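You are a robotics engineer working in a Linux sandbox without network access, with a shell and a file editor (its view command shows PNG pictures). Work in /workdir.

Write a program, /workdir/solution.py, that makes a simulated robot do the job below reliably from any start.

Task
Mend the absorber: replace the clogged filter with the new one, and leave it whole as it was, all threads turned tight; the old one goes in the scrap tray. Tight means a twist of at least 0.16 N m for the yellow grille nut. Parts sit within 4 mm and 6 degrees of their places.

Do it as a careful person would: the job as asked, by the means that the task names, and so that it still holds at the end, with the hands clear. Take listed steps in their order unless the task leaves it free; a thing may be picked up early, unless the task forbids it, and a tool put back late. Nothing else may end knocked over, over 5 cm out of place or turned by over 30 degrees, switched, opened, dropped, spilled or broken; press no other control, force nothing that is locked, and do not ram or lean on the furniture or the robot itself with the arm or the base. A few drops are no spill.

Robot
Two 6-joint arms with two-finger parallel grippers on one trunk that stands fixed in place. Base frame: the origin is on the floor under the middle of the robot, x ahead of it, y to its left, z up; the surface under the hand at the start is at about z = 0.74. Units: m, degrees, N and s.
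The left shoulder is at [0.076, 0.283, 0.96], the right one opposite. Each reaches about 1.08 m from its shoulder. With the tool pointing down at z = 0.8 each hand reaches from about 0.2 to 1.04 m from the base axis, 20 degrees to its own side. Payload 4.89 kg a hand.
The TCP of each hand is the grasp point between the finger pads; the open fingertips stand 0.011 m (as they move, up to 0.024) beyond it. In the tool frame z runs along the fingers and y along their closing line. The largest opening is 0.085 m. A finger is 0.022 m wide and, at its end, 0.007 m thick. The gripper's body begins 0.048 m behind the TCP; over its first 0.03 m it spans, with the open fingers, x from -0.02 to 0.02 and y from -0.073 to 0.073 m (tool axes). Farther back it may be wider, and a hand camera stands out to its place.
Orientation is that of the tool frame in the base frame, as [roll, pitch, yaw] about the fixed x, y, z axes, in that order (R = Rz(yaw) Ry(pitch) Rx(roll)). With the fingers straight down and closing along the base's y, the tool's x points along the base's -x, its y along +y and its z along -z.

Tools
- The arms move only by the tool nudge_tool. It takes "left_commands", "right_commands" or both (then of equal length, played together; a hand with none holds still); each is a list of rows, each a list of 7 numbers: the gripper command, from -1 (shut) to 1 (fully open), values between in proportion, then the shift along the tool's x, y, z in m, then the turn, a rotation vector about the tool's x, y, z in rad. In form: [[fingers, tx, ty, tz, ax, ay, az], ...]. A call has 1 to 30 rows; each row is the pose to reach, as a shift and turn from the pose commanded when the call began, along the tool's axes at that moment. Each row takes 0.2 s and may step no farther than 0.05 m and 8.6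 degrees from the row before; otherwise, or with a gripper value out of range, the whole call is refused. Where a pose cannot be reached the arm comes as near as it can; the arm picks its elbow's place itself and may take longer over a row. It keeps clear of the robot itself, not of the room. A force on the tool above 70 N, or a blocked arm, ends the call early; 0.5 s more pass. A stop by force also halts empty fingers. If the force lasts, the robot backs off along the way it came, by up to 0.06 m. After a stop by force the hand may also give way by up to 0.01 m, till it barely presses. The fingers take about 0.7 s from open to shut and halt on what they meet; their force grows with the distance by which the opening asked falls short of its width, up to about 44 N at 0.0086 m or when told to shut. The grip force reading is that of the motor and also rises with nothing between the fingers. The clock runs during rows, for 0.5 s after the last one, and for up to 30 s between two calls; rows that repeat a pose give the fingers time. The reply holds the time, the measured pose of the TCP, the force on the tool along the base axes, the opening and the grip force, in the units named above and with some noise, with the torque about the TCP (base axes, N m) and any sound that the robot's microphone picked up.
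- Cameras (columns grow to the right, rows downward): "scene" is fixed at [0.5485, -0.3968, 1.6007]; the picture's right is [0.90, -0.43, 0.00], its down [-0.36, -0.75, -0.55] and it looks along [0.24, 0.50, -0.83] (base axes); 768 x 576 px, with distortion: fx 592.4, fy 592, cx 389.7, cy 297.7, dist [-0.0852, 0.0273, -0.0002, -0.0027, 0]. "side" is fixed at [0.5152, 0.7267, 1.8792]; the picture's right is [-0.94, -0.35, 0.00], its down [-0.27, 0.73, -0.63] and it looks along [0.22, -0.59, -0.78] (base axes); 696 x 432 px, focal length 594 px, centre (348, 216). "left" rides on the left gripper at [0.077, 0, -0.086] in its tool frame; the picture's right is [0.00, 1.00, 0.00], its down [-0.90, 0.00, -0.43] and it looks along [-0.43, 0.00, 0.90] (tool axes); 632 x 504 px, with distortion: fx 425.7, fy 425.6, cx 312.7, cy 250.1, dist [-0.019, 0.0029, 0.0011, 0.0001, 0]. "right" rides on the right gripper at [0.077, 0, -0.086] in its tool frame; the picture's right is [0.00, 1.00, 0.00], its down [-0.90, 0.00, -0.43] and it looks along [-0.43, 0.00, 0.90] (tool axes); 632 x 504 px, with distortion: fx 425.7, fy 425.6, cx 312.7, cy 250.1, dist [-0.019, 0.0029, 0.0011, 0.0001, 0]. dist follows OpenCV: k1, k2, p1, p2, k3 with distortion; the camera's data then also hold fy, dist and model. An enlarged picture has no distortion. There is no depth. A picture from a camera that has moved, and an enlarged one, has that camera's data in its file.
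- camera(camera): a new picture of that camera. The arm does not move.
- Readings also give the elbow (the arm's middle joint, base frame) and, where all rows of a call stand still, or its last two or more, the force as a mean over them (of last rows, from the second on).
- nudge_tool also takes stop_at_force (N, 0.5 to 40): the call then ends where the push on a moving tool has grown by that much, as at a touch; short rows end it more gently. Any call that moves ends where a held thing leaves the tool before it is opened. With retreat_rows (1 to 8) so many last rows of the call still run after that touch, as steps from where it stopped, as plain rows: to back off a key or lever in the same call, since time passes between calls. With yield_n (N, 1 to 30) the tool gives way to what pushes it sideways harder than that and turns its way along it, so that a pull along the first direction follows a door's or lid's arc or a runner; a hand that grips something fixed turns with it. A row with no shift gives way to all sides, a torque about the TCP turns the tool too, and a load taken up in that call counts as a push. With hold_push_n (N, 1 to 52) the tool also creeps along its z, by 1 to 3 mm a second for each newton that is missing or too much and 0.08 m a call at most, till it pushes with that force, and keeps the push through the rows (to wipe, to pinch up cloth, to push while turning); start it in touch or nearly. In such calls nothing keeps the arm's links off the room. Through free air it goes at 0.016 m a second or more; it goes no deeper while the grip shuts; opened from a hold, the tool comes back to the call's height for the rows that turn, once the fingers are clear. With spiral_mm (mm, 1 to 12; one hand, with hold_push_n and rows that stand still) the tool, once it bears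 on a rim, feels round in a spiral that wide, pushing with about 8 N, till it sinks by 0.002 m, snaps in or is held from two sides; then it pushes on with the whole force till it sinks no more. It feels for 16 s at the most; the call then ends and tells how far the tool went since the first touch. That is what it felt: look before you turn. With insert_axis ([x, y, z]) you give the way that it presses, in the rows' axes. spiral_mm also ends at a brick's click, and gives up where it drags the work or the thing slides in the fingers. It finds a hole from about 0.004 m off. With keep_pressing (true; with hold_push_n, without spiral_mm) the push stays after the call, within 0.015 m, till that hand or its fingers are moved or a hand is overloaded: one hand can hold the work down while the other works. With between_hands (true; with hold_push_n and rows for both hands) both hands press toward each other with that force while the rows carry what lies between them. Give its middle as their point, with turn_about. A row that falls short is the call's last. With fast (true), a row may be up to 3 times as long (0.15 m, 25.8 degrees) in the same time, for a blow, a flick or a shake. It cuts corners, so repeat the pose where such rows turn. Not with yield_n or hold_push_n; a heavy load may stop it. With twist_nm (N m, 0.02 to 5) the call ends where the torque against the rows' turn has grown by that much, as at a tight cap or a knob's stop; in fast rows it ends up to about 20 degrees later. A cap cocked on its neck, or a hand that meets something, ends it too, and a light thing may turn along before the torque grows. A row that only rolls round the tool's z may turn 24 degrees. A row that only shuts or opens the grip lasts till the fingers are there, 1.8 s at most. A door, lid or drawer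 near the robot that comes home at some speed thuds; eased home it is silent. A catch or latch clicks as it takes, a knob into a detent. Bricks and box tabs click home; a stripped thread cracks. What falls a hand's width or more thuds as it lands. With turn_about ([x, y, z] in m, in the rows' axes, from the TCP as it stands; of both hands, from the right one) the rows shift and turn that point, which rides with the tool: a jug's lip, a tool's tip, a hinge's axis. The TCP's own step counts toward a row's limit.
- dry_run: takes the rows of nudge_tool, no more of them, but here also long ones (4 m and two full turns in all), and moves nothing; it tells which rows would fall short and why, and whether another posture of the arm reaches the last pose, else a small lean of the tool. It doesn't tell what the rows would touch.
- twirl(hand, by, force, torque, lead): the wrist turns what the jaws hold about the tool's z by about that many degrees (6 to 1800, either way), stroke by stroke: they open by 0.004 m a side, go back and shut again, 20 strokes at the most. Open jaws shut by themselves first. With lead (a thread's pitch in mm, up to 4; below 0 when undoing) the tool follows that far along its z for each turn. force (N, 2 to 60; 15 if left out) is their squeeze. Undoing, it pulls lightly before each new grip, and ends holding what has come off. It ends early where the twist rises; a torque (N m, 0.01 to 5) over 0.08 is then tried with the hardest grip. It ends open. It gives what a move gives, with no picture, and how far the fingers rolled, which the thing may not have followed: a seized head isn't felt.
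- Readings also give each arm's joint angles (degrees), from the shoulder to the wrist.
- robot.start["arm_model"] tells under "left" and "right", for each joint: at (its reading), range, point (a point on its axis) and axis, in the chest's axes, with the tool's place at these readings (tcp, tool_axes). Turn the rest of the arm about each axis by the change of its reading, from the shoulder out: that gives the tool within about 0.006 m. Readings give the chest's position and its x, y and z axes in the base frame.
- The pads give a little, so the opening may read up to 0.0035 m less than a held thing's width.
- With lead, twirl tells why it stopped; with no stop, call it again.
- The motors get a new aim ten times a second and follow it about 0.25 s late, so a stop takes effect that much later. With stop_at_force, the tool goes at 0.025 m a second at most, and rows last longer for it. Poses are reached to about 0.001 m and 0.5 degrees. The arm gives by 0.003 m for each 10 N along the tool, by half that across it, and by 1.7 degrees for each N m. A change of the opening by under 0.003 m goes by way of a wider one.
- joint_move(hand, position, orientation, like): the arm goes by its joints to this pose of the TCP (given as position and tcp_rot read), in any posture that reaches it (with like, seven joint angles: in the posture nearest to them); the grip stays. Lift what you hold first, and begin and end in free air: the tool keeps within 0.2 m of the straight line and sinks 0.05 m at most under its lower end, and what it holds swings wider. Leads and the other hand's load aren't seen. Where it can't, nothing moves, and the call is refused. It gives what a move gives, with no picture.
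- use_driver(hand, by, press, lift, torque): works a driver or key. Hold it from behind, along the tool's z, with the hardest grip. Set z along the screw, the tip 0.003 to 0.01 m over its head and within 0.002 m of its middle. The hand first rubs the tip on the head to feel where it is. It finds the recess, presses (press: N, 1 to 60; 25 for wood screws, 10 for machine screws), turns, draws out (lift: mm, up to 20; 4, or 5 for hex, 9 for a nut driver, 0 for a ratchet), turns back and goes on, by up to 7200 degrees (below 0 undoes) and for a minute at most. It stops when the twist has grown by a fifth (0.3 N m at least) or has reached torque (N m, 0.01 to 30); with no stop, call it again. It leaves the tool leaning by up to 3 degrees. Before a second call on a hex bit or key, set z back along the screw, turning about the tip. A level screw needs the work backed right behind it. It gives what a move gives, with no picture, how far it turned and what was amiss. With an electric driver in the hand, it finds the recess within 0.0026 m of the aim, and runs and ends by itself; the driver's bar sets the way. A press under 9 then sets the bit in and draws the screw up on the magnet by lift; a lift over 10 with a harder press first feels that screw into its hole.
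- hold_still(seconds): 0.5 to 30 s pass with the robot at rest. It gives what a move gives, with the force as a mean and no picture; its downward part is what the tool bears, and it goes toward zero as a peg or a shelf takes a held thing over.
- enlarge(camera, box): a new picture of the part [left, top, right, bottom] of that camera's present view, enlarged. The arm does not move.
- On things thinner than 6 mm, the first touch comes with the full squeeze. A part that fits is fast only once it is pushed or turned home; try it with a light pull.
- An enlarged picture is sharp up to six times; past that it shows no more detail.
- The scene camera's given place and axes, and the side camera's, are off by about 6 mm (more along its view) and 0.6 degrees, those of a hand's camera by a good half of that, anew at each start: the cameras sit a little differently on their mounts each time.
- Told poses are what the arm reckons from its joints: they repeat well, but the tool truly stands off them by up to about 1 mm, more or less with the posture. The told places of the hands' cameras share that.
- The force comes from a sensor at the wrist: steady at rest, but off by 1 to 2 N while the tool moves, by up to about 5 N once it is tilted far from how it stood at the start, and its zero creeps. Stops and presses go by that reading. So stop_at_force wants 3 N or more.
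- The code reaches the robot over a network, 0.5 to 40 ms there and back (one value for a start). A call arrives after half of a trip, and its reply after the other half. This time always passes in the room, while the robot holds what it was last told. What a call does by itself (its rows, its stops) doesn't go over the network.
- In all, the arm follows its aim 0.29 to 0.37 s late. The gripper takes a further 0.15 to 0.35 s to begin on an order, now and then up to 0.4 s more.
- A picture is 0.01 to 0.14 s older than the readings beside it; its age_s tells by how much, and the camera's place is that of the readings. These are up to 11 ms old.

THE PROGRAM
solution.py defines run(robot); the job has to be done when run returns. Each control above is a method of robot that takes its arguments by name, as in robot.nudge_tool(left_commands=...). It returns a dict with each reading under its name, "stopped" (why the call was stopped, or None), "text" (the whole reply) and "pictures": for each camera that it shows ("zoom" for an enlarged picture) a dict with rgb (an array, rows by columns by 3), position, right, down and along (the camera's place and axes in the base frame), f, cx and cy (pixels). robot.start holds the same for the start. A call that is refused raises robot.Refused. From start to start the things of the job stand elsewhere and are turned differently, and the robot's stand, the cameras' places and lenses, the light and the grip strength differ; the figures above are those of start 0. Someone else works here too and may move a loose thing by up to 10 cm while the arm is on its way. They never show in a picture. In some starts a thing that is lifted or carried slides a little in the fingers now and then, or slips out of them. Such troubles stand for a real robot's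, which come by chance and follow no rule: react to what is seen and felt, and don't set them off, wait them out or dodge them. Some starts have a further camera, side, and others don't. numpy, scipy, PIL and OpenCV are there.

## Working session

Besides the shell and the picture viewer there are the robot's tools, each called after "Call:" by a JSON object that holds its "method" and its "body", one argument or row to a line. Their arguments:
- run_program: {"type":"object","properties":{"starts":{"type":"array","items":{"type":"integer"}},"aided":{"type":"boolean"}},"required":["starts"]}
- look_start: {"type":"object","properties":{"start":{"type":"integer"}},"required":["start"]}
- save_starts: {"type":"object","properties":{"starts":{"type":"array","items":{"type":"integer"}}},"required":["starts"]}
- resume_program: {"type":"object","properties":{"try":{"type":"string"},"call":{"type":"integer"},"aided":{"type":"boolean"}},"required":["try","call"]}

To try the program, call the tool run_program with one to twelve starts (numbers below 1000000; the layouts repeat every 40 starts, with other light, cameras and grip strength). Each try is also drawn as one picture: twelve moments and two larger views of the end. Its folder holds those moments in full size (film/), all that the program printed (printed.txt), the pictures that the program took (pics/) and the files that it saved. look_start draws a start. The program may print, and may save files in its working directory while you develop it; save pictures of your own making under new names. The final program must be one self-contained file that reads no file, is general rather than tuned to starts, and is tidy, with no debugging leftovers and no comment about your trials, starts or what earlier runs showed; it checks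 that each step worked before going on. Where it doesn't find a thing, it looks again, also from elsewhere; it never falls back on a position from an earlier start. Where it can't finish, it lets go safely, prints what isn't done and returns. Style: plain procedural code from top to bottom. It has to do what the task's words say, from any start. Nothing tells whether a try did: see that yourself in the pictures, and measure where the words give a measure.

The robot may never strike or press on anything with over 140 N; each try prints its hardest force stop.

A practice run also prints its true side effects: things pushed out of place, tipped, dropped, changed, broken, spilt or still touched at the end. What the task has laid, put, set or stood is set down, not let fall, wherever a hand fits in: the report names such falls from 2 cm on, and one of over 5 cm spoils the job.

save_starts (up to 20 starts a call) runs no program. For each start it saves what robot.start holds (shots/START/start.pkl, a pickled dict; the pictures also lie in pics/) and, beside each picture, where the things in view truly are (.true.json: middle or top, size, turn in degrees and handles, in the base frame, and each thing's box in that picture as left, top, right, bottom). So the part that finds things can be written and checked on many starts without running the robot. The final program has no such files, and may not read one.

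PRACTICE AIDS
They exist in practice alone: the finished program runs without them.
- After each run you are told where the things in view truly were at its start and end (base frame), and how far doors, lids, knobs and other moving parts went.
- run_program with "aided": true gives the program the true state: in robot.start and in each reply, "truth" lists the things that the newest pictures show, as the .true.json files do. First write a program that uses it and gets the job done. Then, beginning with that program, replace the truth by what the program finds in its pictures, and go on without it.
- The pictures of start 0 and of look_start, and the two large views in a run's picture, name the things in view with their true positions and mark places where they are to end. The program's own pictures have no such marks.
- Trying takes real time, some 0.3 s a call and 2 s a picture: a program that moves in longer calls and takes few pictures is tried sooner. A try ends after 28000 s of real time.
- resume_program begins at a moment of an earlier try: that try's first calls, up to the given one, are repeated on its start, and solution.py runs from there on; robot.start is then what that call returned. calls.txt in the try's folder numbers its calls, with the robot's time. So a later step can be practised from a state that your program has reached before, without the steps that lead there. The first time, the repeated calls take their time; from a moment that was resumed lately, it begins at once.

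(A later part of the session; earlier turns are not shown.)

```bash
cd /workdir && wc -l src/*.py && cat src/f_hands.py
```

```text
  111 src/a_geom.py
  441 src/b_vision.py
  172 src/c_arm.py
  179 src/d_find.py
  141 src/dev_shim.py
  159 src/e_plan.py
  406 src/f_hands.py
 1609 total


# ---------------------------------------------------------------- picking up and setting down

HELD = (30, 30, 10, 15, 15, 30)  # how far a part's pose in the fingers may give
ASIDE = [(0, 0), (0.0015, 0), (-0.0015, 0), (0, 0.0015), (0, -0.0015)]  # successive aims at a tight fit


def lift(name, hand, grip):
    stuck = feel(hand, within_reach(hand, raised(hand_pose(hand), 0.025), 0.001), 12, 0.005)
    if stuck or not gripping(hand, grip["width"]):
        raise Trouble(f"the {name} did not come up with the fingers")
    S["held"][hand] = dict(name=name, width=grip["width"], pose=inv(grip["pose"]))


def pick(name, hand, grip):
    """Look once more from close by, grip the part and lift it."""
    S["fingers"][hand] = grip["width"] + ROOM
    pose = S["parts"][name]
    travel(hand, within_reach(hand, backed(pose @ grip["pose"], 0.06)))
    tumbled_nut = "nut" in name and tumbled(pose)
    if not tumbled_nut:
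        view = picture(hand)
        pose = fit([view], name, pose, FLAT, (12, 7, 4, 2.5))
        if merit(view, name, pose) < 0.45:
            raise Trouble(f"the {name} is no longer where it was seen")
    goal = remember(name, pose) @ grip["pose"]
    move(hand, backed(goal, 0.025))
    if feel(hand, goal, 5, 0.003) and hand_pose(hand)[2, 3] > goal[2, 3] + 0.003:
        raise Trouble(f"the fingers met something on their way to the {name}")
    set_fingers(hand, 0)
    if tumbled_nut:
        grip = dict(grip, width=np.clip(opening(hand), WHEEL, NUT_WIDTH))
    if not gripping(hand, grip["width"]):
        raise Trouble(f"the fingers shut to {opening(hand):.4f} m, which is not the {name}")
    lift(name, hand, grip)


def in_hand(hand, view):
    """The pose of the held part in the hand, as the picture shows it."""
    held = S["held"][hand]
    name, at = held["name"], view["at"]
    best, best_share = None, 0.5
    for turn, shift in product((0,) if "nut" in name else (0, 8, -8, 16, -16), (0, 0.004, -0.004, 0.008, -0.008)):
        guess = at @ motion((shift, 0, 0), (0, turn, 0)) @ held["pose"]
        pose = fit([view], name, guess, FLAT if "nut" in name else HELD, (12, 8, 5, 4, 2.5))
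        share, in_view = agreement(view, name, pose)
        if share > best_share and in_view > 0.15:
            best, best_share = pose, share
        if best_share > 0.8:
            break
    if best is None:
        raise Trouble(f"the picture does not show how the {name} lies in the fingers")
    held["pose"] = inv(at) @ best
    return held["pose"]


def land(hand, goal, slack):
    """Lower what is held till it rests, giving way to the side; gives its height over the goal."""
    free = press(hand)
    stuck = 0
    while stuck < 3:
        before = hand_pose(hand)[2, 3]
        touched = feel(hand, raised(goal, -0.005))
        at = hand_pose(hand)
        if not touched or at[2, 3] < goal[2, 3] + slack:
            break
        stuck += 1 if at[2, 3] > before - 0.001 else 0.25
        push = (press(hand, 0.001) - free)[:2]
        press(hand, aside=np.clip(0.0004 * push, -0.001, 0.001))
        goal = frame(*hand_pose(hand)[:2, 3] - goal[:2, 3]) @ goal
    return hand_pose(hand)[2, 3] - goal[2, 3]


def release(hand, width):
    """Open the fingers a little and draw them up."""
    held = S["held"].pop(hand, None)
    if held:
        pose = hand_pose(hand) @ held["pose"]
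        S["parts"][held["name"]] = frame(*pose[:2, 3], S["level"] + MAT + SHAPES[held["name"]]["height"], yaw_of(pose))
    set_fingers(hand, width + ROOM)
    move(hand, within_reach(hand, backed(hand_pose(hand), 0.03), 0.001), 0.01)


def put(hand, target, place):
    """Set the held part down in a pose; lets go, and tells so, only when it is felt to rest there."""
    held = S["held"][hand]
    name = held["name"]
    rim_height = {"mat": MAT + 0.005, "tray": MAT + 0.022, "housing": STUD_TOP if name == "grille" else 0.002}[place]
    clear = S["level"] + rim_height + SHAPES[name]["height"] + 0.008 - target[2, 3]
    travel(hand, within_reach(hand, raised(target @ inv(held["pose"]), clear + 0.02)))
    for aim in ASIDE if place == "housing" else ASIDE[:1]:
        goal = frame(*aim) @ target @ inv(held["pose"] if "nut" in name else in_hand(hand, picture(hand)))
        if place == "housing":
            feel(hand, within_reach(hand, raised(goal, clear), 0.0005), 6, 0.005)
            rests = -0.003 < land(hand, goal, 0.002) < 0.005
        else:
            feel(hand, raised(goal, -0.008), 4, 0.003)
            rests = abs(hand_pose(hand)[2, 3] - goal[2, 3]) < (0.003 if place == "tray" else 0.006)
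        if rests:
            release(hand, held["width"])
            S["parts"][name] = target
            return True
        move(hand, within_reach(hand, raised(goal, clear + 0.02)), 0.005)
    return False


def set_aside(hand):
    """Set the held part down on a free spot of the mat."""
    held = S["held"][hand]
    for _ in range(4):
        spots, costs = destinations(held["name"], "mat")
        good, strains = feasible(hand, spots @ inv(held["pose"]), held["name"], held["width"])
        if not good.any():
            break
        spot = spots[np.where(good, costs + strains, np.inf).argmin()]
        if put(hand, spot, "mat"):
            return
        S["bare"] &= ~footprint(S["cells"], held["name"], spot, 0)
    raise Trouble(f"there is no room on the mat for the {held['name']}")


def let_go(hand):
    """After a trouble: set down what a hand still holds, and draw the hand up."""
    def holding():
        return hand in S["held"] and gripping(hand, S["held"][hand]["width"])

    with suppress(Trouble, S["robot"].Refused):
        if holding():
            set_aside(hand)
    with suppress(Trouble, S["robot"].Refused):
        if holding():
            feel(hand, raised(hand_pose(hand), S["level"] - HOUSING_ABOVE_TABLE - hand_pose(hand)[2, 3]), 4, 0.003)
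    with suppress(Trouble, S["robot"].Refused):
        if hand in S["held"] or hand_pose(hand)[2, 3] < S["level"] + CRUISE - 0.03:
            release(hand, min(opening(hand), OPEN - ROOM))


# ---------------------------------------------------------------- the nuts

NUT_GRIP = dict(pose=wheel_grip(0, 0, 0.0085), width=NUT_WIDTH)
THREAD = 0.0055  # how far a nut travels between the start of the thread and its seat
STROKE = 2 * ROLL_LIMIT


def on_stud(name):
    return "nut" in name and gap(S["parts"][name], seat(name)) < 0.005 and not tumbled(S["parts"][name])


def over_nut(hand, nut, turn, axis=(0, 0)):
    """The upright hand's pose on a nut, with the last joint turned so far and the nut's axis at (x, y)."""
    pose = frame(*nut[:3, 3]) @ NUT_GRIP["pose"]
    return pose @ frame(yaw=posture(hand, pose)[0] + turn) @ frame(-axis[0], -axis[1])


def regrip(hand, nut, turn):
    """Open round a nut, roll to the start of a stroke and shut again; gives the twist read when open."""
    goal = over_nut(hand, nut, turn)
    if opening(hand) < NUT_WIDTH + 0.005:
        set_fingers(hand, NUT_WIDTH + 0.014)
    back = wrist_yaw(hand, hand_pose(hand)) - wrist_yaw(hand, goal)
    if abs(back) > 5:
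        roll(hand, back, carry(inv(hand_pose(hand)), nut[:3, 3]))
    move(hand, goal)
    zero = S["readings"][hand + "_torque"][2]
    set_fingers(hand, 0)
    if not gripping(hand, NUT_WIDTH):
        raise Trouble(f"the fingers shut to {opening(hand):.4f} m, which is not the nut")
    return zero


def on_thread(hand, weight):
    """Pull lightly at the gripped nut: does it hold the hand back?"""
    for _ in range(3):
        before = hand_pose(hand)[2, 3]
        pull = weight - press(hand, -0.0015)[2]
        if hand_pose(hand)[2, 3] < before + 0.0006 and pull > 2:
            press(hand, 0.001)
            return True
    return False


def unscrew(name, hand):
    """Turn a nut off its stud, stroke by stroke, and lift it."""
    start = over_nut(hand, S["parts"][name], -ROLL_LIMIT)
    S["fingers"][hand] = NUT_WIDTH + ROOM
    travel(hand, within_reach(hand, raised(start, 0.022), 0.0005))
    weight = press(hand)[2]
    if feel(hand, start, 5, 0.003):
        raise Trouble(f"the fingers met something on their way to the {name}")
    for _ in range(12):
        regrip(hand, S["parts"][name], -ROLL_LIMIT)
        stopped = roll(hand, -STROKE)
        if stopped:
            raise Trouble(f"undoing the {name} was stopped: {stopped}")
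        S["parts"][name] = raised(S["parts"][name], PITCH * STROKE / 360)
        if S["parts"][name][2, 3] > seat(name)[2, 3] + THREAD - 0.001 and not on_thread(hand, weight):
            return lift(name, hand, NUT_GRIP)
    raise Trouble(f"the {name} does not come off")


def find_stud(name, view):
    """The seat of a nut, corrected by where the picture shows the tip of its stud."""
    tip = raised(seat(name), STUD_TOP - PLATE - NUT_HEIGHT)
    for guess in search(view, "stud", tip, 0.005, count=2):
        pose = fit([view], "stud", guess, FLAT, (4, 2.5))
        if merit(view, "stud", pose) > 0.7:
            return frame(*pose[:2, 3], seat(name)[2, 3])
    return seat(name)


def start_thread(name, hand):
    """Set the held nut on its stud and turn it till it is felt to have caught; gives the nut's seat."""
    for aim in ASIDE:
        travel(hand, within_reach(hand, raised(over_nut(hand, seat(name), ROLL_LIMIT), 0.035)))
        view = picture(hand)
        axis, home = in_hand(hand, view)[:2, 3], find_stud(name, view)
        if np.linalg.norm(axis) > 0.002:
            raise Trouble(f"the {name} has slid in the fingers")
        goal = frame(*aim) @ over_nut(hand, raised(home, THREAD), ROLL_LIMIT, axis)
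        move(hand, within_reach(hand, raised(goal, 0.008), 0.0005), 0.01)
        weight = press(hand)[2]
        if abs(land(hand, goal, 0.001)) < 0.004:
            press(hand, 0.0015)
            roll(hand, STROKE, axis, twist_nm=0.1)
            if on_thread(hand, weight):
                S["held"].pop(hand)
                S["parts"][name] = raised(home, THREAD - PITCH * STROKE / 360)
                return home
    raise Trouble(f"the {name} does not catch on its thread")


def tighten(hand, zero):
    """Turn the gripped nut on in small steps; tells whether the twist has reached TIGHT."""
    twists = [0, 0]
    while min(twists[-2:]) < TIGHT:
        pose = hand_pose(hand)
        at_limit = wrist_yaw(hand, pose) - posture(hand, pose)[0] < -ROLL_LIMIT - 12
        if at_limit or (len(twists) > 14 and np.mean(twists[-3:]) < 0.08):
            return False
        roll(hand, 2 if twists[-1] > TIGHT - 0.05 else 5)
        twists.append(S["readings"][hand + "_torque"][2] - zero)
    return True


def screw_on(name, hand):
    """Run the held nut down its stud and tighten it."""
    home = start_thread(name, hand)
    angle, snug = STROKE, False
    for _ in range(12):
        S["parts"][name] = raised(home, max(THREAD - PITCH * angle / 360, 0))
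        zero = regrip(hand, raised(S["parts"][name], 0.0005), ROLL_LIMIT)
        before = wrist_yaw(hand, hand_pose(hand))
        press(hand, 0.0005)
        snug = snug or bool(roll(hand, STROKE, twist_nm=0.1))
        tight = snug and tighten(hand, zero)
        angle += before - wrist_yaw(hand, hand_pose(hand))
        if tight:
            release(hand, NUT_WIDTH)
            if PITCH * angle / 360 < THREAD - 0.002:
                raise Trouble(f"the {name} jammed after {angle / 360:.1f} turns")
            S["parts"][name] = home
            S["tight"].add(name)
            return
        snug = snug and S["readings"][hand + "_torque"][2] - zero > 0.08
    raise Trouble(f"the {name} does not get tight")


# ---------------------------------------------------------------- the job

STEPS = [("left nut", "mat"), ("right nut", "mat"), ("grille", "mat"), ("dust filter", "mat"),
         ("clogged filter", "tray"), ("new filter", "housing"), ("dust filter", "housing"),
         ("grille", "housing"), ("right nut", "housing"), ("left nut", "housing")]


def lies_low(name):
    """Does a part lie level on the mat, the table or the floor of the tray?"""
    pose = S["parts"][name]
    return not tumbled(pose) and corner_heights(name, pose).max() < TRAY_FLOOR + SHAPES[name]["height"] + 0.003


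def seated(name):
    offset = inv(seat(name)) @ S["parts"][name]
    square = "nut" in name or abs(wrap(yaw_of(offset), 180)) < 4 and tilt_of(offset) < 2
    return square and np.abs(offset[:3, 3]).max() < 0.003


def in_place(name, place):
    """Is a part, as it was just seen, where it belongs?"""
    if place == "housing":
        return seated(name) and ("nut" not in name or name in S["tight"])
    if place == "tray":
        return lies_low(name) and gap(S["parts"][name], locate("tray")) < 0.025
    return lies_low(name)


def in_the_open(name):
    """Does a part lie on the mat, away from its edge and from the other parts?"""
    pose = S["parts"][name]
    around = pose[:3, 3] + ring(0.03, 12)[:, :3]
    near = any(footprint(around, other, at, 0).any() for other, at in S["parts"].items() if other != name)
    return not near and np.abs(S["level"] + corner_heights(name, pose).min() - ground(around)).max() < 0.002


def choose(name, place, setbacks):
    """Where to take a part next, and how: to its place if one grip serves, else to where it can be gripped anew."""
    if "nut" in name and tumbled(S["parts"][name]):
        stops = ["mat", "rim", "aside"] if in_the_open(name) else ["aside", "mat", "rim"]
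        options = [(stop, False) for stop in stops]
    else:
        options = [(place, place == "housing")] if lies_low(name) or seated(name) else []
        options += [("mat", False), (place, "nut" in name)]
    for stop, firm in options:
        way = plan(name, stop, setbacks, firm)
        if way is not None:
            return stop, *way
    raise Trouble(f"neither hand can grip the {name} where it lies")


def carry_once(name, place, setbacks):
    """Take a part to its place, or one step toward it."""
    if on_stud(name):
        unscrew(name, fitter(name))
        return set_aside(fitter(name))
    if place == "tray":
        locate("tray")
    place, hand, grip, target = choose(name, place, setbacks)
    if place == "housing" and "nut" not in name:
        target = inv(S["parts"]["housing"]) @ target
        target = locate("housing", hand, yaw_of(S["parts"]["housing"] @ target @ grip["pose"])) @ target
    pick(name, hand, grip)
    if place == "mat":
        set_aside(hand)
    elif place == "housing" and "nut" in name:
        screw_on(name, hand)
    elif not put(hand, target, "mat" if "nut" in name else place):
        raise Trouble(f"the {name} does not come to rest where it is set")


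def bring(name, place):
    """Get a part to a place, beginning anew from where it lies whenever something goes wrong."""
    reason, setbacks, in_doubt = f"the {name} does not stay where it is set", 0, False
    for _ in range(18):
        try:
            if in_doubt:
                seek(name)
            else:
                locate(name, fitter(name) if on_stud(name) else None)
                if in_place(name, place):
                    return
            carry_once(name, place, setbacks)
            in_doubt = False
        except (Trouble, S["robot"].Refused) as trouble:
            reason, setbacks, in_doubt = trouble, setbacks + 1, True
            print(f"Starting over with the {name}: {trouble}.")
            for hand in SIDE:
                let_go(hand)
    raise Trouble(reason)


def survey():
    """Find the absorber, the tray, the new filter and the free room on the mat."""
    find_absorber()
    housing = S["parts"]["housing"]
    for name in ("left nut", "right nut", "dust filter", "clogged filter"):
        S["parts"][name] = seat(name)
    views = [look(hand, housing @ frame(-0.06, 0.22 * SIDE[hand], MAT), 0.33) for hand in ("left", "right")]
    for name in ("tray", "new filter"):
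        S["parts"][name] = raised(housing, MAT + SHAPES[name]["height"])
        for view in views[::-1]:
            guess = recognise(view, name, S["parts"][name], 0.45, least=0.45)
            if guess is not None:
                S["parts"][name] = guess
                break
        locate(name)
    map_mat(views)


def begin(robot):
    start = robot.start
    S.clear()
    S.update(robot=robot, readings=dict(start), mount={}, parts={}, held={}, tight=set())
    S["level"] = TABLE + HOUSING_ABOVE_TABLE  # the top of the housing, until it has been felt
    S["chance"] = np.random.default_rng(0)
    S["fingers"] = {hand: OPEN for hand in SIDE}
    S["shoulder"] = {hand: np.add(start["chest position"], start["arm_model"][hand]["point"][0]) for hand in SIDE}
    S["eye in hand"] = {hand: inv(hand_pose(hand)) @ eye_of(start["pictures"][hand]) for hand in SIDE}


def run(robot):
    begin(robot)
    done = {}
    try:
        survey()
        for step in STEPS + [("clogged filter", "tray")]:  # at the end, one more look into the tray
            done[step] = False
            bring(*step)
            done[step] = True
        print("The filter is changed, the absorber is whole and both nuts are tight.")
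    except (Trouble, robot.Refused) as trouble:
        print(f"Stopped: {trouble}.")
        print("Not done: " + ", ".join(" to the ".join(step) for step in STEPS if not done.get(step)) + ".")
    for hand in SIDE:
        let_go(hand)
        with suppress(Trouble, robot.Refused):
            rest(hand)
```

```bash
cd /workdir && cat src/d_find.py src/e_plan.py
```

```text
# ---------------------------------------------------------------- finding things

SURE = 0.65  # the merit from which a picture counts as showing a part


def twins(name):
    """The poses of the other parts that look just like this one."""
    return [pose for other, pose in S["parts"].items() if other != name and SHAPES[other] is SHAPES[name]]


def merit(view, name, pose):
    """How well a picture bears out that the part is there: 0 not at all, 1 fully."""
    if any(gap(pose, twin) < 0.02 for twin in twins(name)) or not has_colour(view, name, pose[None])[0]:
        return 0
    share, in_view = agreement(view, name, pose)
    return share * min(1, in_view / 0.6)


def recognise(view, name, around, radius, give=FLAT, least=SURE):
    """The pose of a part that a picture shows at the height of a pose and within a radius of it, or None."""
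    poses = [fit([view], name, guess, give) for guess in [around] + search(view, name, around, radius)]
    best = max(poses, key=lambda pose: merit(view, name, pose))
    return best if merit(view, name, best) > least else None


def likeliest(views, name, around, radius):
    """The pose, at any height and level or leaning, that the pictures bear out best, and its merit."""
    def worth(pose):
        above_table = corner_heights(name, pose).min() > -HOUSING_ABOVE_TABLE - 0.008
        return above_table * np.mean([merit(view, name, pose) for view in views])

    for view, twin in product(views, twins(name)):
        hide(view, carry(twin, corners(name)))
    level, leaning = [seat(name)] if name in SEATS else [], [around]
    for view in views:
        for floor in (MAT, POCKET_FLOOR, POCKET_FLOOR + FILTER_HEIGHT, 0):
            height = S["level"] + floor + SHAPES[name]["height"]
            level += search(view, name, frame(*around[:2, 3], height), radius, count=2)
        leaning += search_fallen(view, name, around, radius)
    level = [fit(views, name, guess) for guess in level]
    best = max((fit(views, name, guess, LOOSE) for guess in level + leaning), key=worth)
    if np.radians(tilt_of(best)) * max(SHAPES[name]["half"]) < 0.002:
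        best = fit(views, name, frame(*best[:3, 3], yaw_of(best)), UPRIGHT)
    best = max([best] + level, key=lambda pose: worth(pose) - 0.06 * (pose is best))
    return best, worth(best)


def sweep():
    """Pictures from high up that, between them, cover the table within the arms' reach."""
    for x in (0.72, 0.45, 0.9):
        for y in (0.15, -0.25, 0.5):
            below = frame(x, y, S["level"] + MAT)
            yield look("left" if y > 0 else "right", below, 0.4), frame(x=0.1) @ below


def remember(name, pose):
    """Note a part's pose; of the turns that look alike, the one nearest to its last is taken."""
    if pose[:3, 0] @ S["parts"].get(name, frame())[:3, 0] < 0:
        pose = pose @ frame(yaw=180)
    S["parts"][name] = pose
    return pose


def nearer_hand(pose):
    spare = {hand: posture(hand, frame(*pose[:3, 3]))[1] for hand in SIDE}
    return "left" if spare["left"] > min(-0.04, spare["right"]) else "right"


def overviews(last):
    """Wider pictures in which to seek a part, each with where and how far: near its last place, then all round."""
    for yaw in (0, 110, -110):
        yield look(nearer_hand(last), frame(*last[:2, 3], S["level"]), 0.2, yaw), last, 0.2
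    for view, around in sweep():
        yield view, around, 0.35


def close_views(pose):
    """Two pictures of a part from close by, taken from the side to which its top is turned."""
    hand = nearer_hand(pose)
    heading = posture(hand, frame(*pose[:3, 3]))[0]
    facing = wrap(np.degrees(np.arctan2(-pose[1, 2], -pose[0, 2])) - heading) if tilt_of(pose) > 15 else 0
    facing = np.clip(facing, 35 - ROLL_LIMIT, ROLL_LIMIT - 35)
    return [look(hand, pose, 0.14, heading + facing + side) for side in (-35, 35)]


def seek(name):
    """Find a part wherever and however it has come to lie, and note its pose."""
    for view, around, radius in overviews(S["parts"][name]):
        pose, worth = likeliest([view], name, around, radius)
        if worth < 0.45:
            continue
        views = close_views(pose)
        pose, worth = likeliest(views, name, pose, 0.06)
        if "nut" in name and worth > 0.4:
            outline, worth = fit_nut(views, pose)
            pose = outline if tumbled(outline) or tumbled(pose) else pose
        if worth > 0.55:
            return remember(name, pose)
    raise Trouble(f"the {name} is not to be seen")


def locate(name, hand=None, yaw=0.0):
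    """Find a part from close by where it was last, else farther round, and note its pose."""
    last = S["parts"][name]
    pose = None if tumbled(last) else recognise(look(hand or nearer_hand(last), last, 0.12, yaw), name, last, 0.12)
    return seek(name) if pose is None else remember(name, pose)


def solve_mount(hand, views, give):
    """Fit the error of a camera's mount, and with it the grille's pose, to pictures of the grille."""
    matches = []
    for view in views:
        pose = recognise(view, "grille", S["parts"]["grille"], 0.03, LOOSE, 0.5)
        if pose is not None:
            matches.append((view, match_edges(view, "grille", fit([view], "grille", pose, LOOSE), 2.5)))

    def misfits(change):
        S["mount"][hand] = nudged(np.eye(4), change[:6] * (3.5, 3.5, 5, 0.35, 0.35, 0.35))
        grille = nudged(S["parts"]["grille"], change[6:] * give)
        return np.concatenate([0.15 * misfit(view, grille, match) for view, match in matches] + [change])

    change = least_squares(misfits, np.zeros(12), x_scale=0.1).x
    misfits(change)
    grille = nudged(S["parts"]["grille"], change[6:] * give)
    if len(matches) < 3 or max(np.abs(misfit(view, grille, match)).mean() for view, match in matches) > 1.2:
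        del S["mount"][hand]
        raise Trouble(f"the {hand} camera's pictures of the grille do not agree")
    return grille


def calibrate(hand, give):
    """Picture the grille with the hand turned three ways, which shows how the camera really sits."""
    grille = S["parts"]["grille"]
    heading, spare, _ = posture(hand, raised(grille, 0.1))
    spread = np.degrees(np.arcsin(0.08 / max(0.015 - spare, 0.08)))  # less where the hand looks on from afar
    for turn in (0, 0.3, -0.3):
        views = [look(hand, grille, height, heading + spread * (side + turn))
                 for side, height in ((0, 0.2), (0, 0.1), (-1, 0.1), (1, 0.1))]
        try:
            return solve_mount(hand, views, give), views
        except Trouble as trouble:
            reason = trouble
    raise reason


def touch_handle():
    """Feel the height of the grille's handle with shut fingers; gives the height of the housing."""
    top = raised(S["parts"]["grille"], HANDLE_HEIGHT + fingertip(0))
    top = frame(*top[:3, 3], posture("left", top)[0])
    S["fingers"]["left"] = 0
    travel("left", raised(top, 0.015))
    set_fingers("left", 0)
    touched = feel("left", raised(top, -0.012))
    press("left", 0.0005)
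    height = hand_pose("left")[2, 3] - fingertip(0) - HANDLE_HEIGHT - PLATE
    move("left", raised(top, 0.04))
    if not touched:
        raise Trouble("the grille's handle is not where the pictures show it")
    return height


def find_absorber():
    for view, around in sweep():
        pose = recognise(view, "grille", raised(around, PLATE - MAT), 0.4, LOOSE, 0.4)
        if pose is not None:
            pose = recognise(look("left", pose, 0.2), "grille", pose, 0.05, LOOSE, 0.55)
        if pose is not None:
            break
    else:
        raise Trouble("the absorber is not to be seen")
    remember("grille", frame(*pose[:3, 3], yaw_of(pose)))
    S["parts"]["grille"], views = calibrate("left", UPRIGHT)
    S["level"] = touch_handle()
    S["parts"]["grille"][2, 3] = S["level"] + PLATE
    S["parts"]["grille"] = solve_mount("left", views, FLAT)
    calibrate("right", (1, 1, 0.5, 0, 0, 0.3))
    S["parts"]["housing"] = raised(S["parts"]["grille"], -PLATE)


# ---------------------------------------------------------------- choosing places and grips

# Where parts are best kept while they are out, relative to the housing; the mat decides if they can.
PARKING = {"left nut": (-0.13, 0.04), "right nut": (-0.13, -0.04), "grille": (0.035, 0.28),
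           "dust filter": (-0.11, 0.35), "new filter": (-0.1, 0.0), "clogged filter": (-0.1, 0.0)}
CELL = 0.002
ROOM = 0.018  # how much wider than a part the fingers open to go round it
TURNS = np.array([frame(yaw=yaw) for yaw in range(0, 360, 30)])


def footprint(points, name, pose, margin):
    return (np.abs(carry(inv(pose), points)[..., :2]) < np.add(SHAPES[name]["half"], margin)).all(-1)


def map_mat(views):
    """Note which cells of the surface round the housing look like bare mat, and how far the mat goes."""
    x, y = np.meshgrid(np.arange(-0.3, 0.3, CELL), np.arange(-0.5, 0.5, CELL), indexing="ij")
    S["cells"] = carry(S["parts"]["housing"], np.stack([x, y, 0 * x + MAT], -1))
    S["bare"] = np.zeros(x.shape, bool)
    for view in views:
        pixels = project(view, S["cells"])
        bare = sample(view["clear"], pixels, cv2.BORDER_CONSTANT) > 0.99
        near = bare & (np.abs(x) < 0.16) & (np.abs(y) < 0.4)
        for quality, tolerance in (("blue", 0.1), ("black", 0.5)):
            values = sample(channel(view, quality), pixels)
            bare &= np.abs(values - np.median(values[near])) < tolerance
        S["bare"] |= bare
    for name in ("tray", "new filter"):
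        S["bare"] |= footprint(S["cells"], name, S["parts"][name], 0.008)
    _, patches, sizes, _ = cv2.connectedComponentsWithStats(S["bare"].astype(np.uint8))
    mat = np.stack([x, y], -1)[patches == 1 + sizes[1:, cv2.CC_STAT_AREA].argmax()]
    S["mat"] = mat.min(0) - CELL, mat.max(0) + CELL


def free_spots(name):
    """The poses in which a part can lie on the mat with room round it."""
    free = S["bare"].copy()
    for other, pose in S["parts"].items():
        if other != name:
            free &= ~footprint(S["cells"], other, pose, 0.002)
    x, y = np.meshgrid(*[np.arange(-65, 66) * CELL] * 2, indexing="ij")
    spots = []
    for yaw in np.arange(0, 180, 30) + yaw_of(S["parts"]["housing"]):
        outline = footprint(np.stack([x, y, 0 * x], -1), name, frame(yaw=yaw - yaw_of(S["parts"]["housing"])),
                            0.02 if "nut" in name else 0.009)
        misses = cv2.filter2D((~free).astype(np.float32), -1, outline.astype(np.float32))
        for cell in S["cells"][::6, ::6][misses[::6, ::6] < 0.5]:
            spots += [frame(*cell[:2], S["level"] + MAT + SHAPES[name]["height"], yaw + flip) for flip in (0, 180)]
    return np.array(spots).reshape(-1, 4, 4)


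def fitter(name):
    """The hand that fits a part: the left one, unless the right one reaches its seat better."""
    spare = {hand: posture(hand, raised(seat(name), 0.03))[1] for hand in SIDE}
    return "left" if spare["left"] > min(0.006, spare["right"]) else "right"


def wheel_grip(lean, offset, depth):
    """The hand's pose on a nut, leaning so far, with the fingertips so far aside of and past the wheel's middle."""
    return frame(z=-WHEEL / 2) @ motion(turn=(0, lean, 0)) @ frame(offset, 0, fingertip(NUT_WIDTH) - depth)


def grips(name):
    """The ways to hold a part: the hand's pose on it, the width, a cost, and if it is firm enough for fitting."""
    if "nut" in name:
        pinches = [(0, 0.0085, 0), (0, 0.004, 1), (-0.008, 0.001, 3), (0.008, 0.001, 3)]
        return [dict(pose=wheel_grip(lean, offset, depth), width=NUT_WIDTH, cost=cost + 0.02 * abs(lean),
                     firm=cost == lean == 0) for lean, (offset, depth, cost) in product(range(-180, 180, 5), pinches)]
    if name == "grille":
        lines = [(frame(z=HANDLE_HEIGHT, yaw=90), 0.0128, 0.013, (0, -0.012, 0.012), 0)]
    else:
        lines = [(frame(), 0.012, 0.0095, (0, -0.015, 0.015, -0.03, 0.03), 0)]
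        lines += [(frame(yaw=yaw) @ frame(y=0.0535), 0.003, 0.0095, (-0.03, 0.03), 6) for yaw in (0, 90, 180, 270)]
    ways = []
    for middle, width, depth, offsets, cost in lines:
        for flip, offset, lean in product((0, 180), offsets, range(-35, 36, 5)):
            tips = middle @ frame(yaw=flip) @ frame(x=offset, z=0.011 * abs(np.sin(np.radians(lean))) - depth)
            ways.append(dict(pose=tips @ motion(turn=(0, lean, 0)) @ frame(z=fingertip(width)), width=width,
                             cost=cost + 50 * abs(offset) + 0.1 * abs(lean),
                             firm=abs(offset) < 0.02 and abs(lean) < 20))
    return ways


def hand_points(width):
    """Points on the outside of the fingers, the gripper, its camera and the wrist, in the hand's frame."""
    half = (width + ROOM) / 2
    fingers = [(0.011, half + 0.008, -fingertip(width)), (0.016, half + 0.03, 0.015), (0.02, 0.073, 0.048)]
    body = [(0.02, 0.03, 0.048), (0.045, 0.045, 0.1), (0.05, 0.05, 0.135), (0.06, 0.06, 0.17)]
    points = [(a * x, b * y, z) for x, y, z in fingers for a, b in product((-1, 1), (-1, 1))]
    points += [(a * x, b * y, z) for x, y, z in body for a, b in product((-1, 0, 1), (-1, 0, 1)) if a or b]
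    return np.array(points + [(x, y, z) for x, z in ((-0.06, 0.06), (-0.1, 0.07)) for y in (-0.025, 0, 0.025)])


def feasible(hand, poses, name, width):
    """Which of these poses the hand reaches, with room to lift and without meeting anything, and how easily."""
    heading, spare, _ = posture(hand, frame(z=0.005 if "nut" in name else 0.035) @ poses)
    rolls = wrap(np.degrees(np.arctan2(-poses[:, 0, 1], poses[:, 1, 1])) - heading)
    good = (spare > 0.001) & (np.abs(rolls) < ROLL_LIMIT) & (tilt_of(poses) < 57)
    good &= posture(hand, poses)[2] > S["level"] + 0.07
    points = hand_points(width) @ poses[good, :3, :3].transpose(0, 2, 1) + poses[good, None, :3, 3]
    hit = points[..., 2] < ground(points) + 0.0005
    for other, pose in S["parts"].items():
        if other != name:
            local = carry(inv(pose), points)
            inside = np.abs(local[..., :2]).max(-1) < SHAPES[other].get("hollow", 0)
            hit |= footprint(points, other, pose, 0.004) & ~inside & (local[..., 2] < 0.0015)
    good[good] = ~hit.any(1)
    return good, 0.2 * (rolls / 90) ** 2 + 0.025 * tilt_of(poses) + 150 * np.maximum(0.008 - spare, 0)


def destinations(name, place):
    """The poses that a part may take at a place, and what each costs.

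    Besides the housing, the tray and the mat, a tumbled nut has two places on the mat: "rim", where
    one more quarter turn rights it, and "aside", where it is set down just as it lay.
    """
    if place in ("mat", "rim", "aside"):
        poses = free_spots(name)
        hands = SIDE if name == "clogged filter" else [fitter(name)]
        poses = poses[np.max([posture(hand, frame(z=0.06) @ poses)[1] for hand in hands], 0) > 0.01]
        if place == "rim":
            poses = poses @ nut_pose(0, 0, NUT_WIDTH / 2 - NUT_HEIGHT, 0, 90)
            righting = poses @ wheel_grip(-35, 0, 0.004)
            poses = poses[np.any([feasible(hand, righting, name, NUT_WIDTH)[0] for hand in SIDE], 0)]
            poses = np.vstack([poses, poses @ frame(yaw=180)])
        wish = carry(S["parts"]["housing"], (*PARKING[name], 0))
        costs = 20 * np.linalg.norm(poses[:, :2, 3] - wish[:2], axis=1)
    elif place == "tray":
        floor = raised(S["parts"]["tray"], TRAY_FLOOR - MAT + FILTER_HEIGHT - SHAPES["tray"]["height"])
        poses, costs = np.array([floor @ frame(yaw=yaw) for yaw in (0, 90, 180, 270)]), np.zeros(4)
    elif "nut" in name:
        poses, costs = seat(name) @ TURNS, np.zeros(len(TURNS))
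    else:
        poses, costs = np.array([seat(name), seat(name) @ frame(yaw=180)]), np.array([0, 2.0])
    return poses, costs + (1 - poses[:, :3, 0] @ S["parts"][name][:3, 0]) * ("nut" not in name)


def plan(name, place, setbacks, firm):
    """The easiest way to take a part to a place, varied after setbacks: hand, grip and pose, or None."""
    poses, costs = destinations(name, place)
    part, turns = S["parts"][name], TURNS if "nut" in name else TURNS[:1]
    if place == "aside":  # gripped like an upright nut that stands there
        middle, bottom = carry(part, (0, 0, -WHEEL / 2)), S["level"] + corner_heights(name, part).min()
        turns = inv(part) @ frame(*middle[:2], bottom + NUT_HEIGHT) @ turns
    best, least = None, np.inf
    for grip, hand in product(sorted(grips(name), key=lambda grip: grip["cost"]), SIDE):
        good, strains = feasible(hand, part @ turns @ grip["pose"], name, grip["width"])
        strains = np.where(good, strains + S["chance"].uniform(0, 1.5 * max(setbacks - 1, 0), len(turns)), np.inf)
        turn, cost = turns[strains.argmin()], grip["cost"] + strains.min() + 0.5 * (hand == "right")
        near = cost + costs < least
        if near.any() and (grip["firm"] or not firm):
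            good, strains = feasible(hand, poses[near] @ grip["pose"], name, grip["width"])
            totals = np.where(good, cost + strains + costs[near], np.inf)
            if totals.min() < least:
                best = hand, dict(grip, pose=turn @ grip["pose"]), poses[near][totals.argmin()] @ inv(turn)
                least = totals.min()
    return best
```

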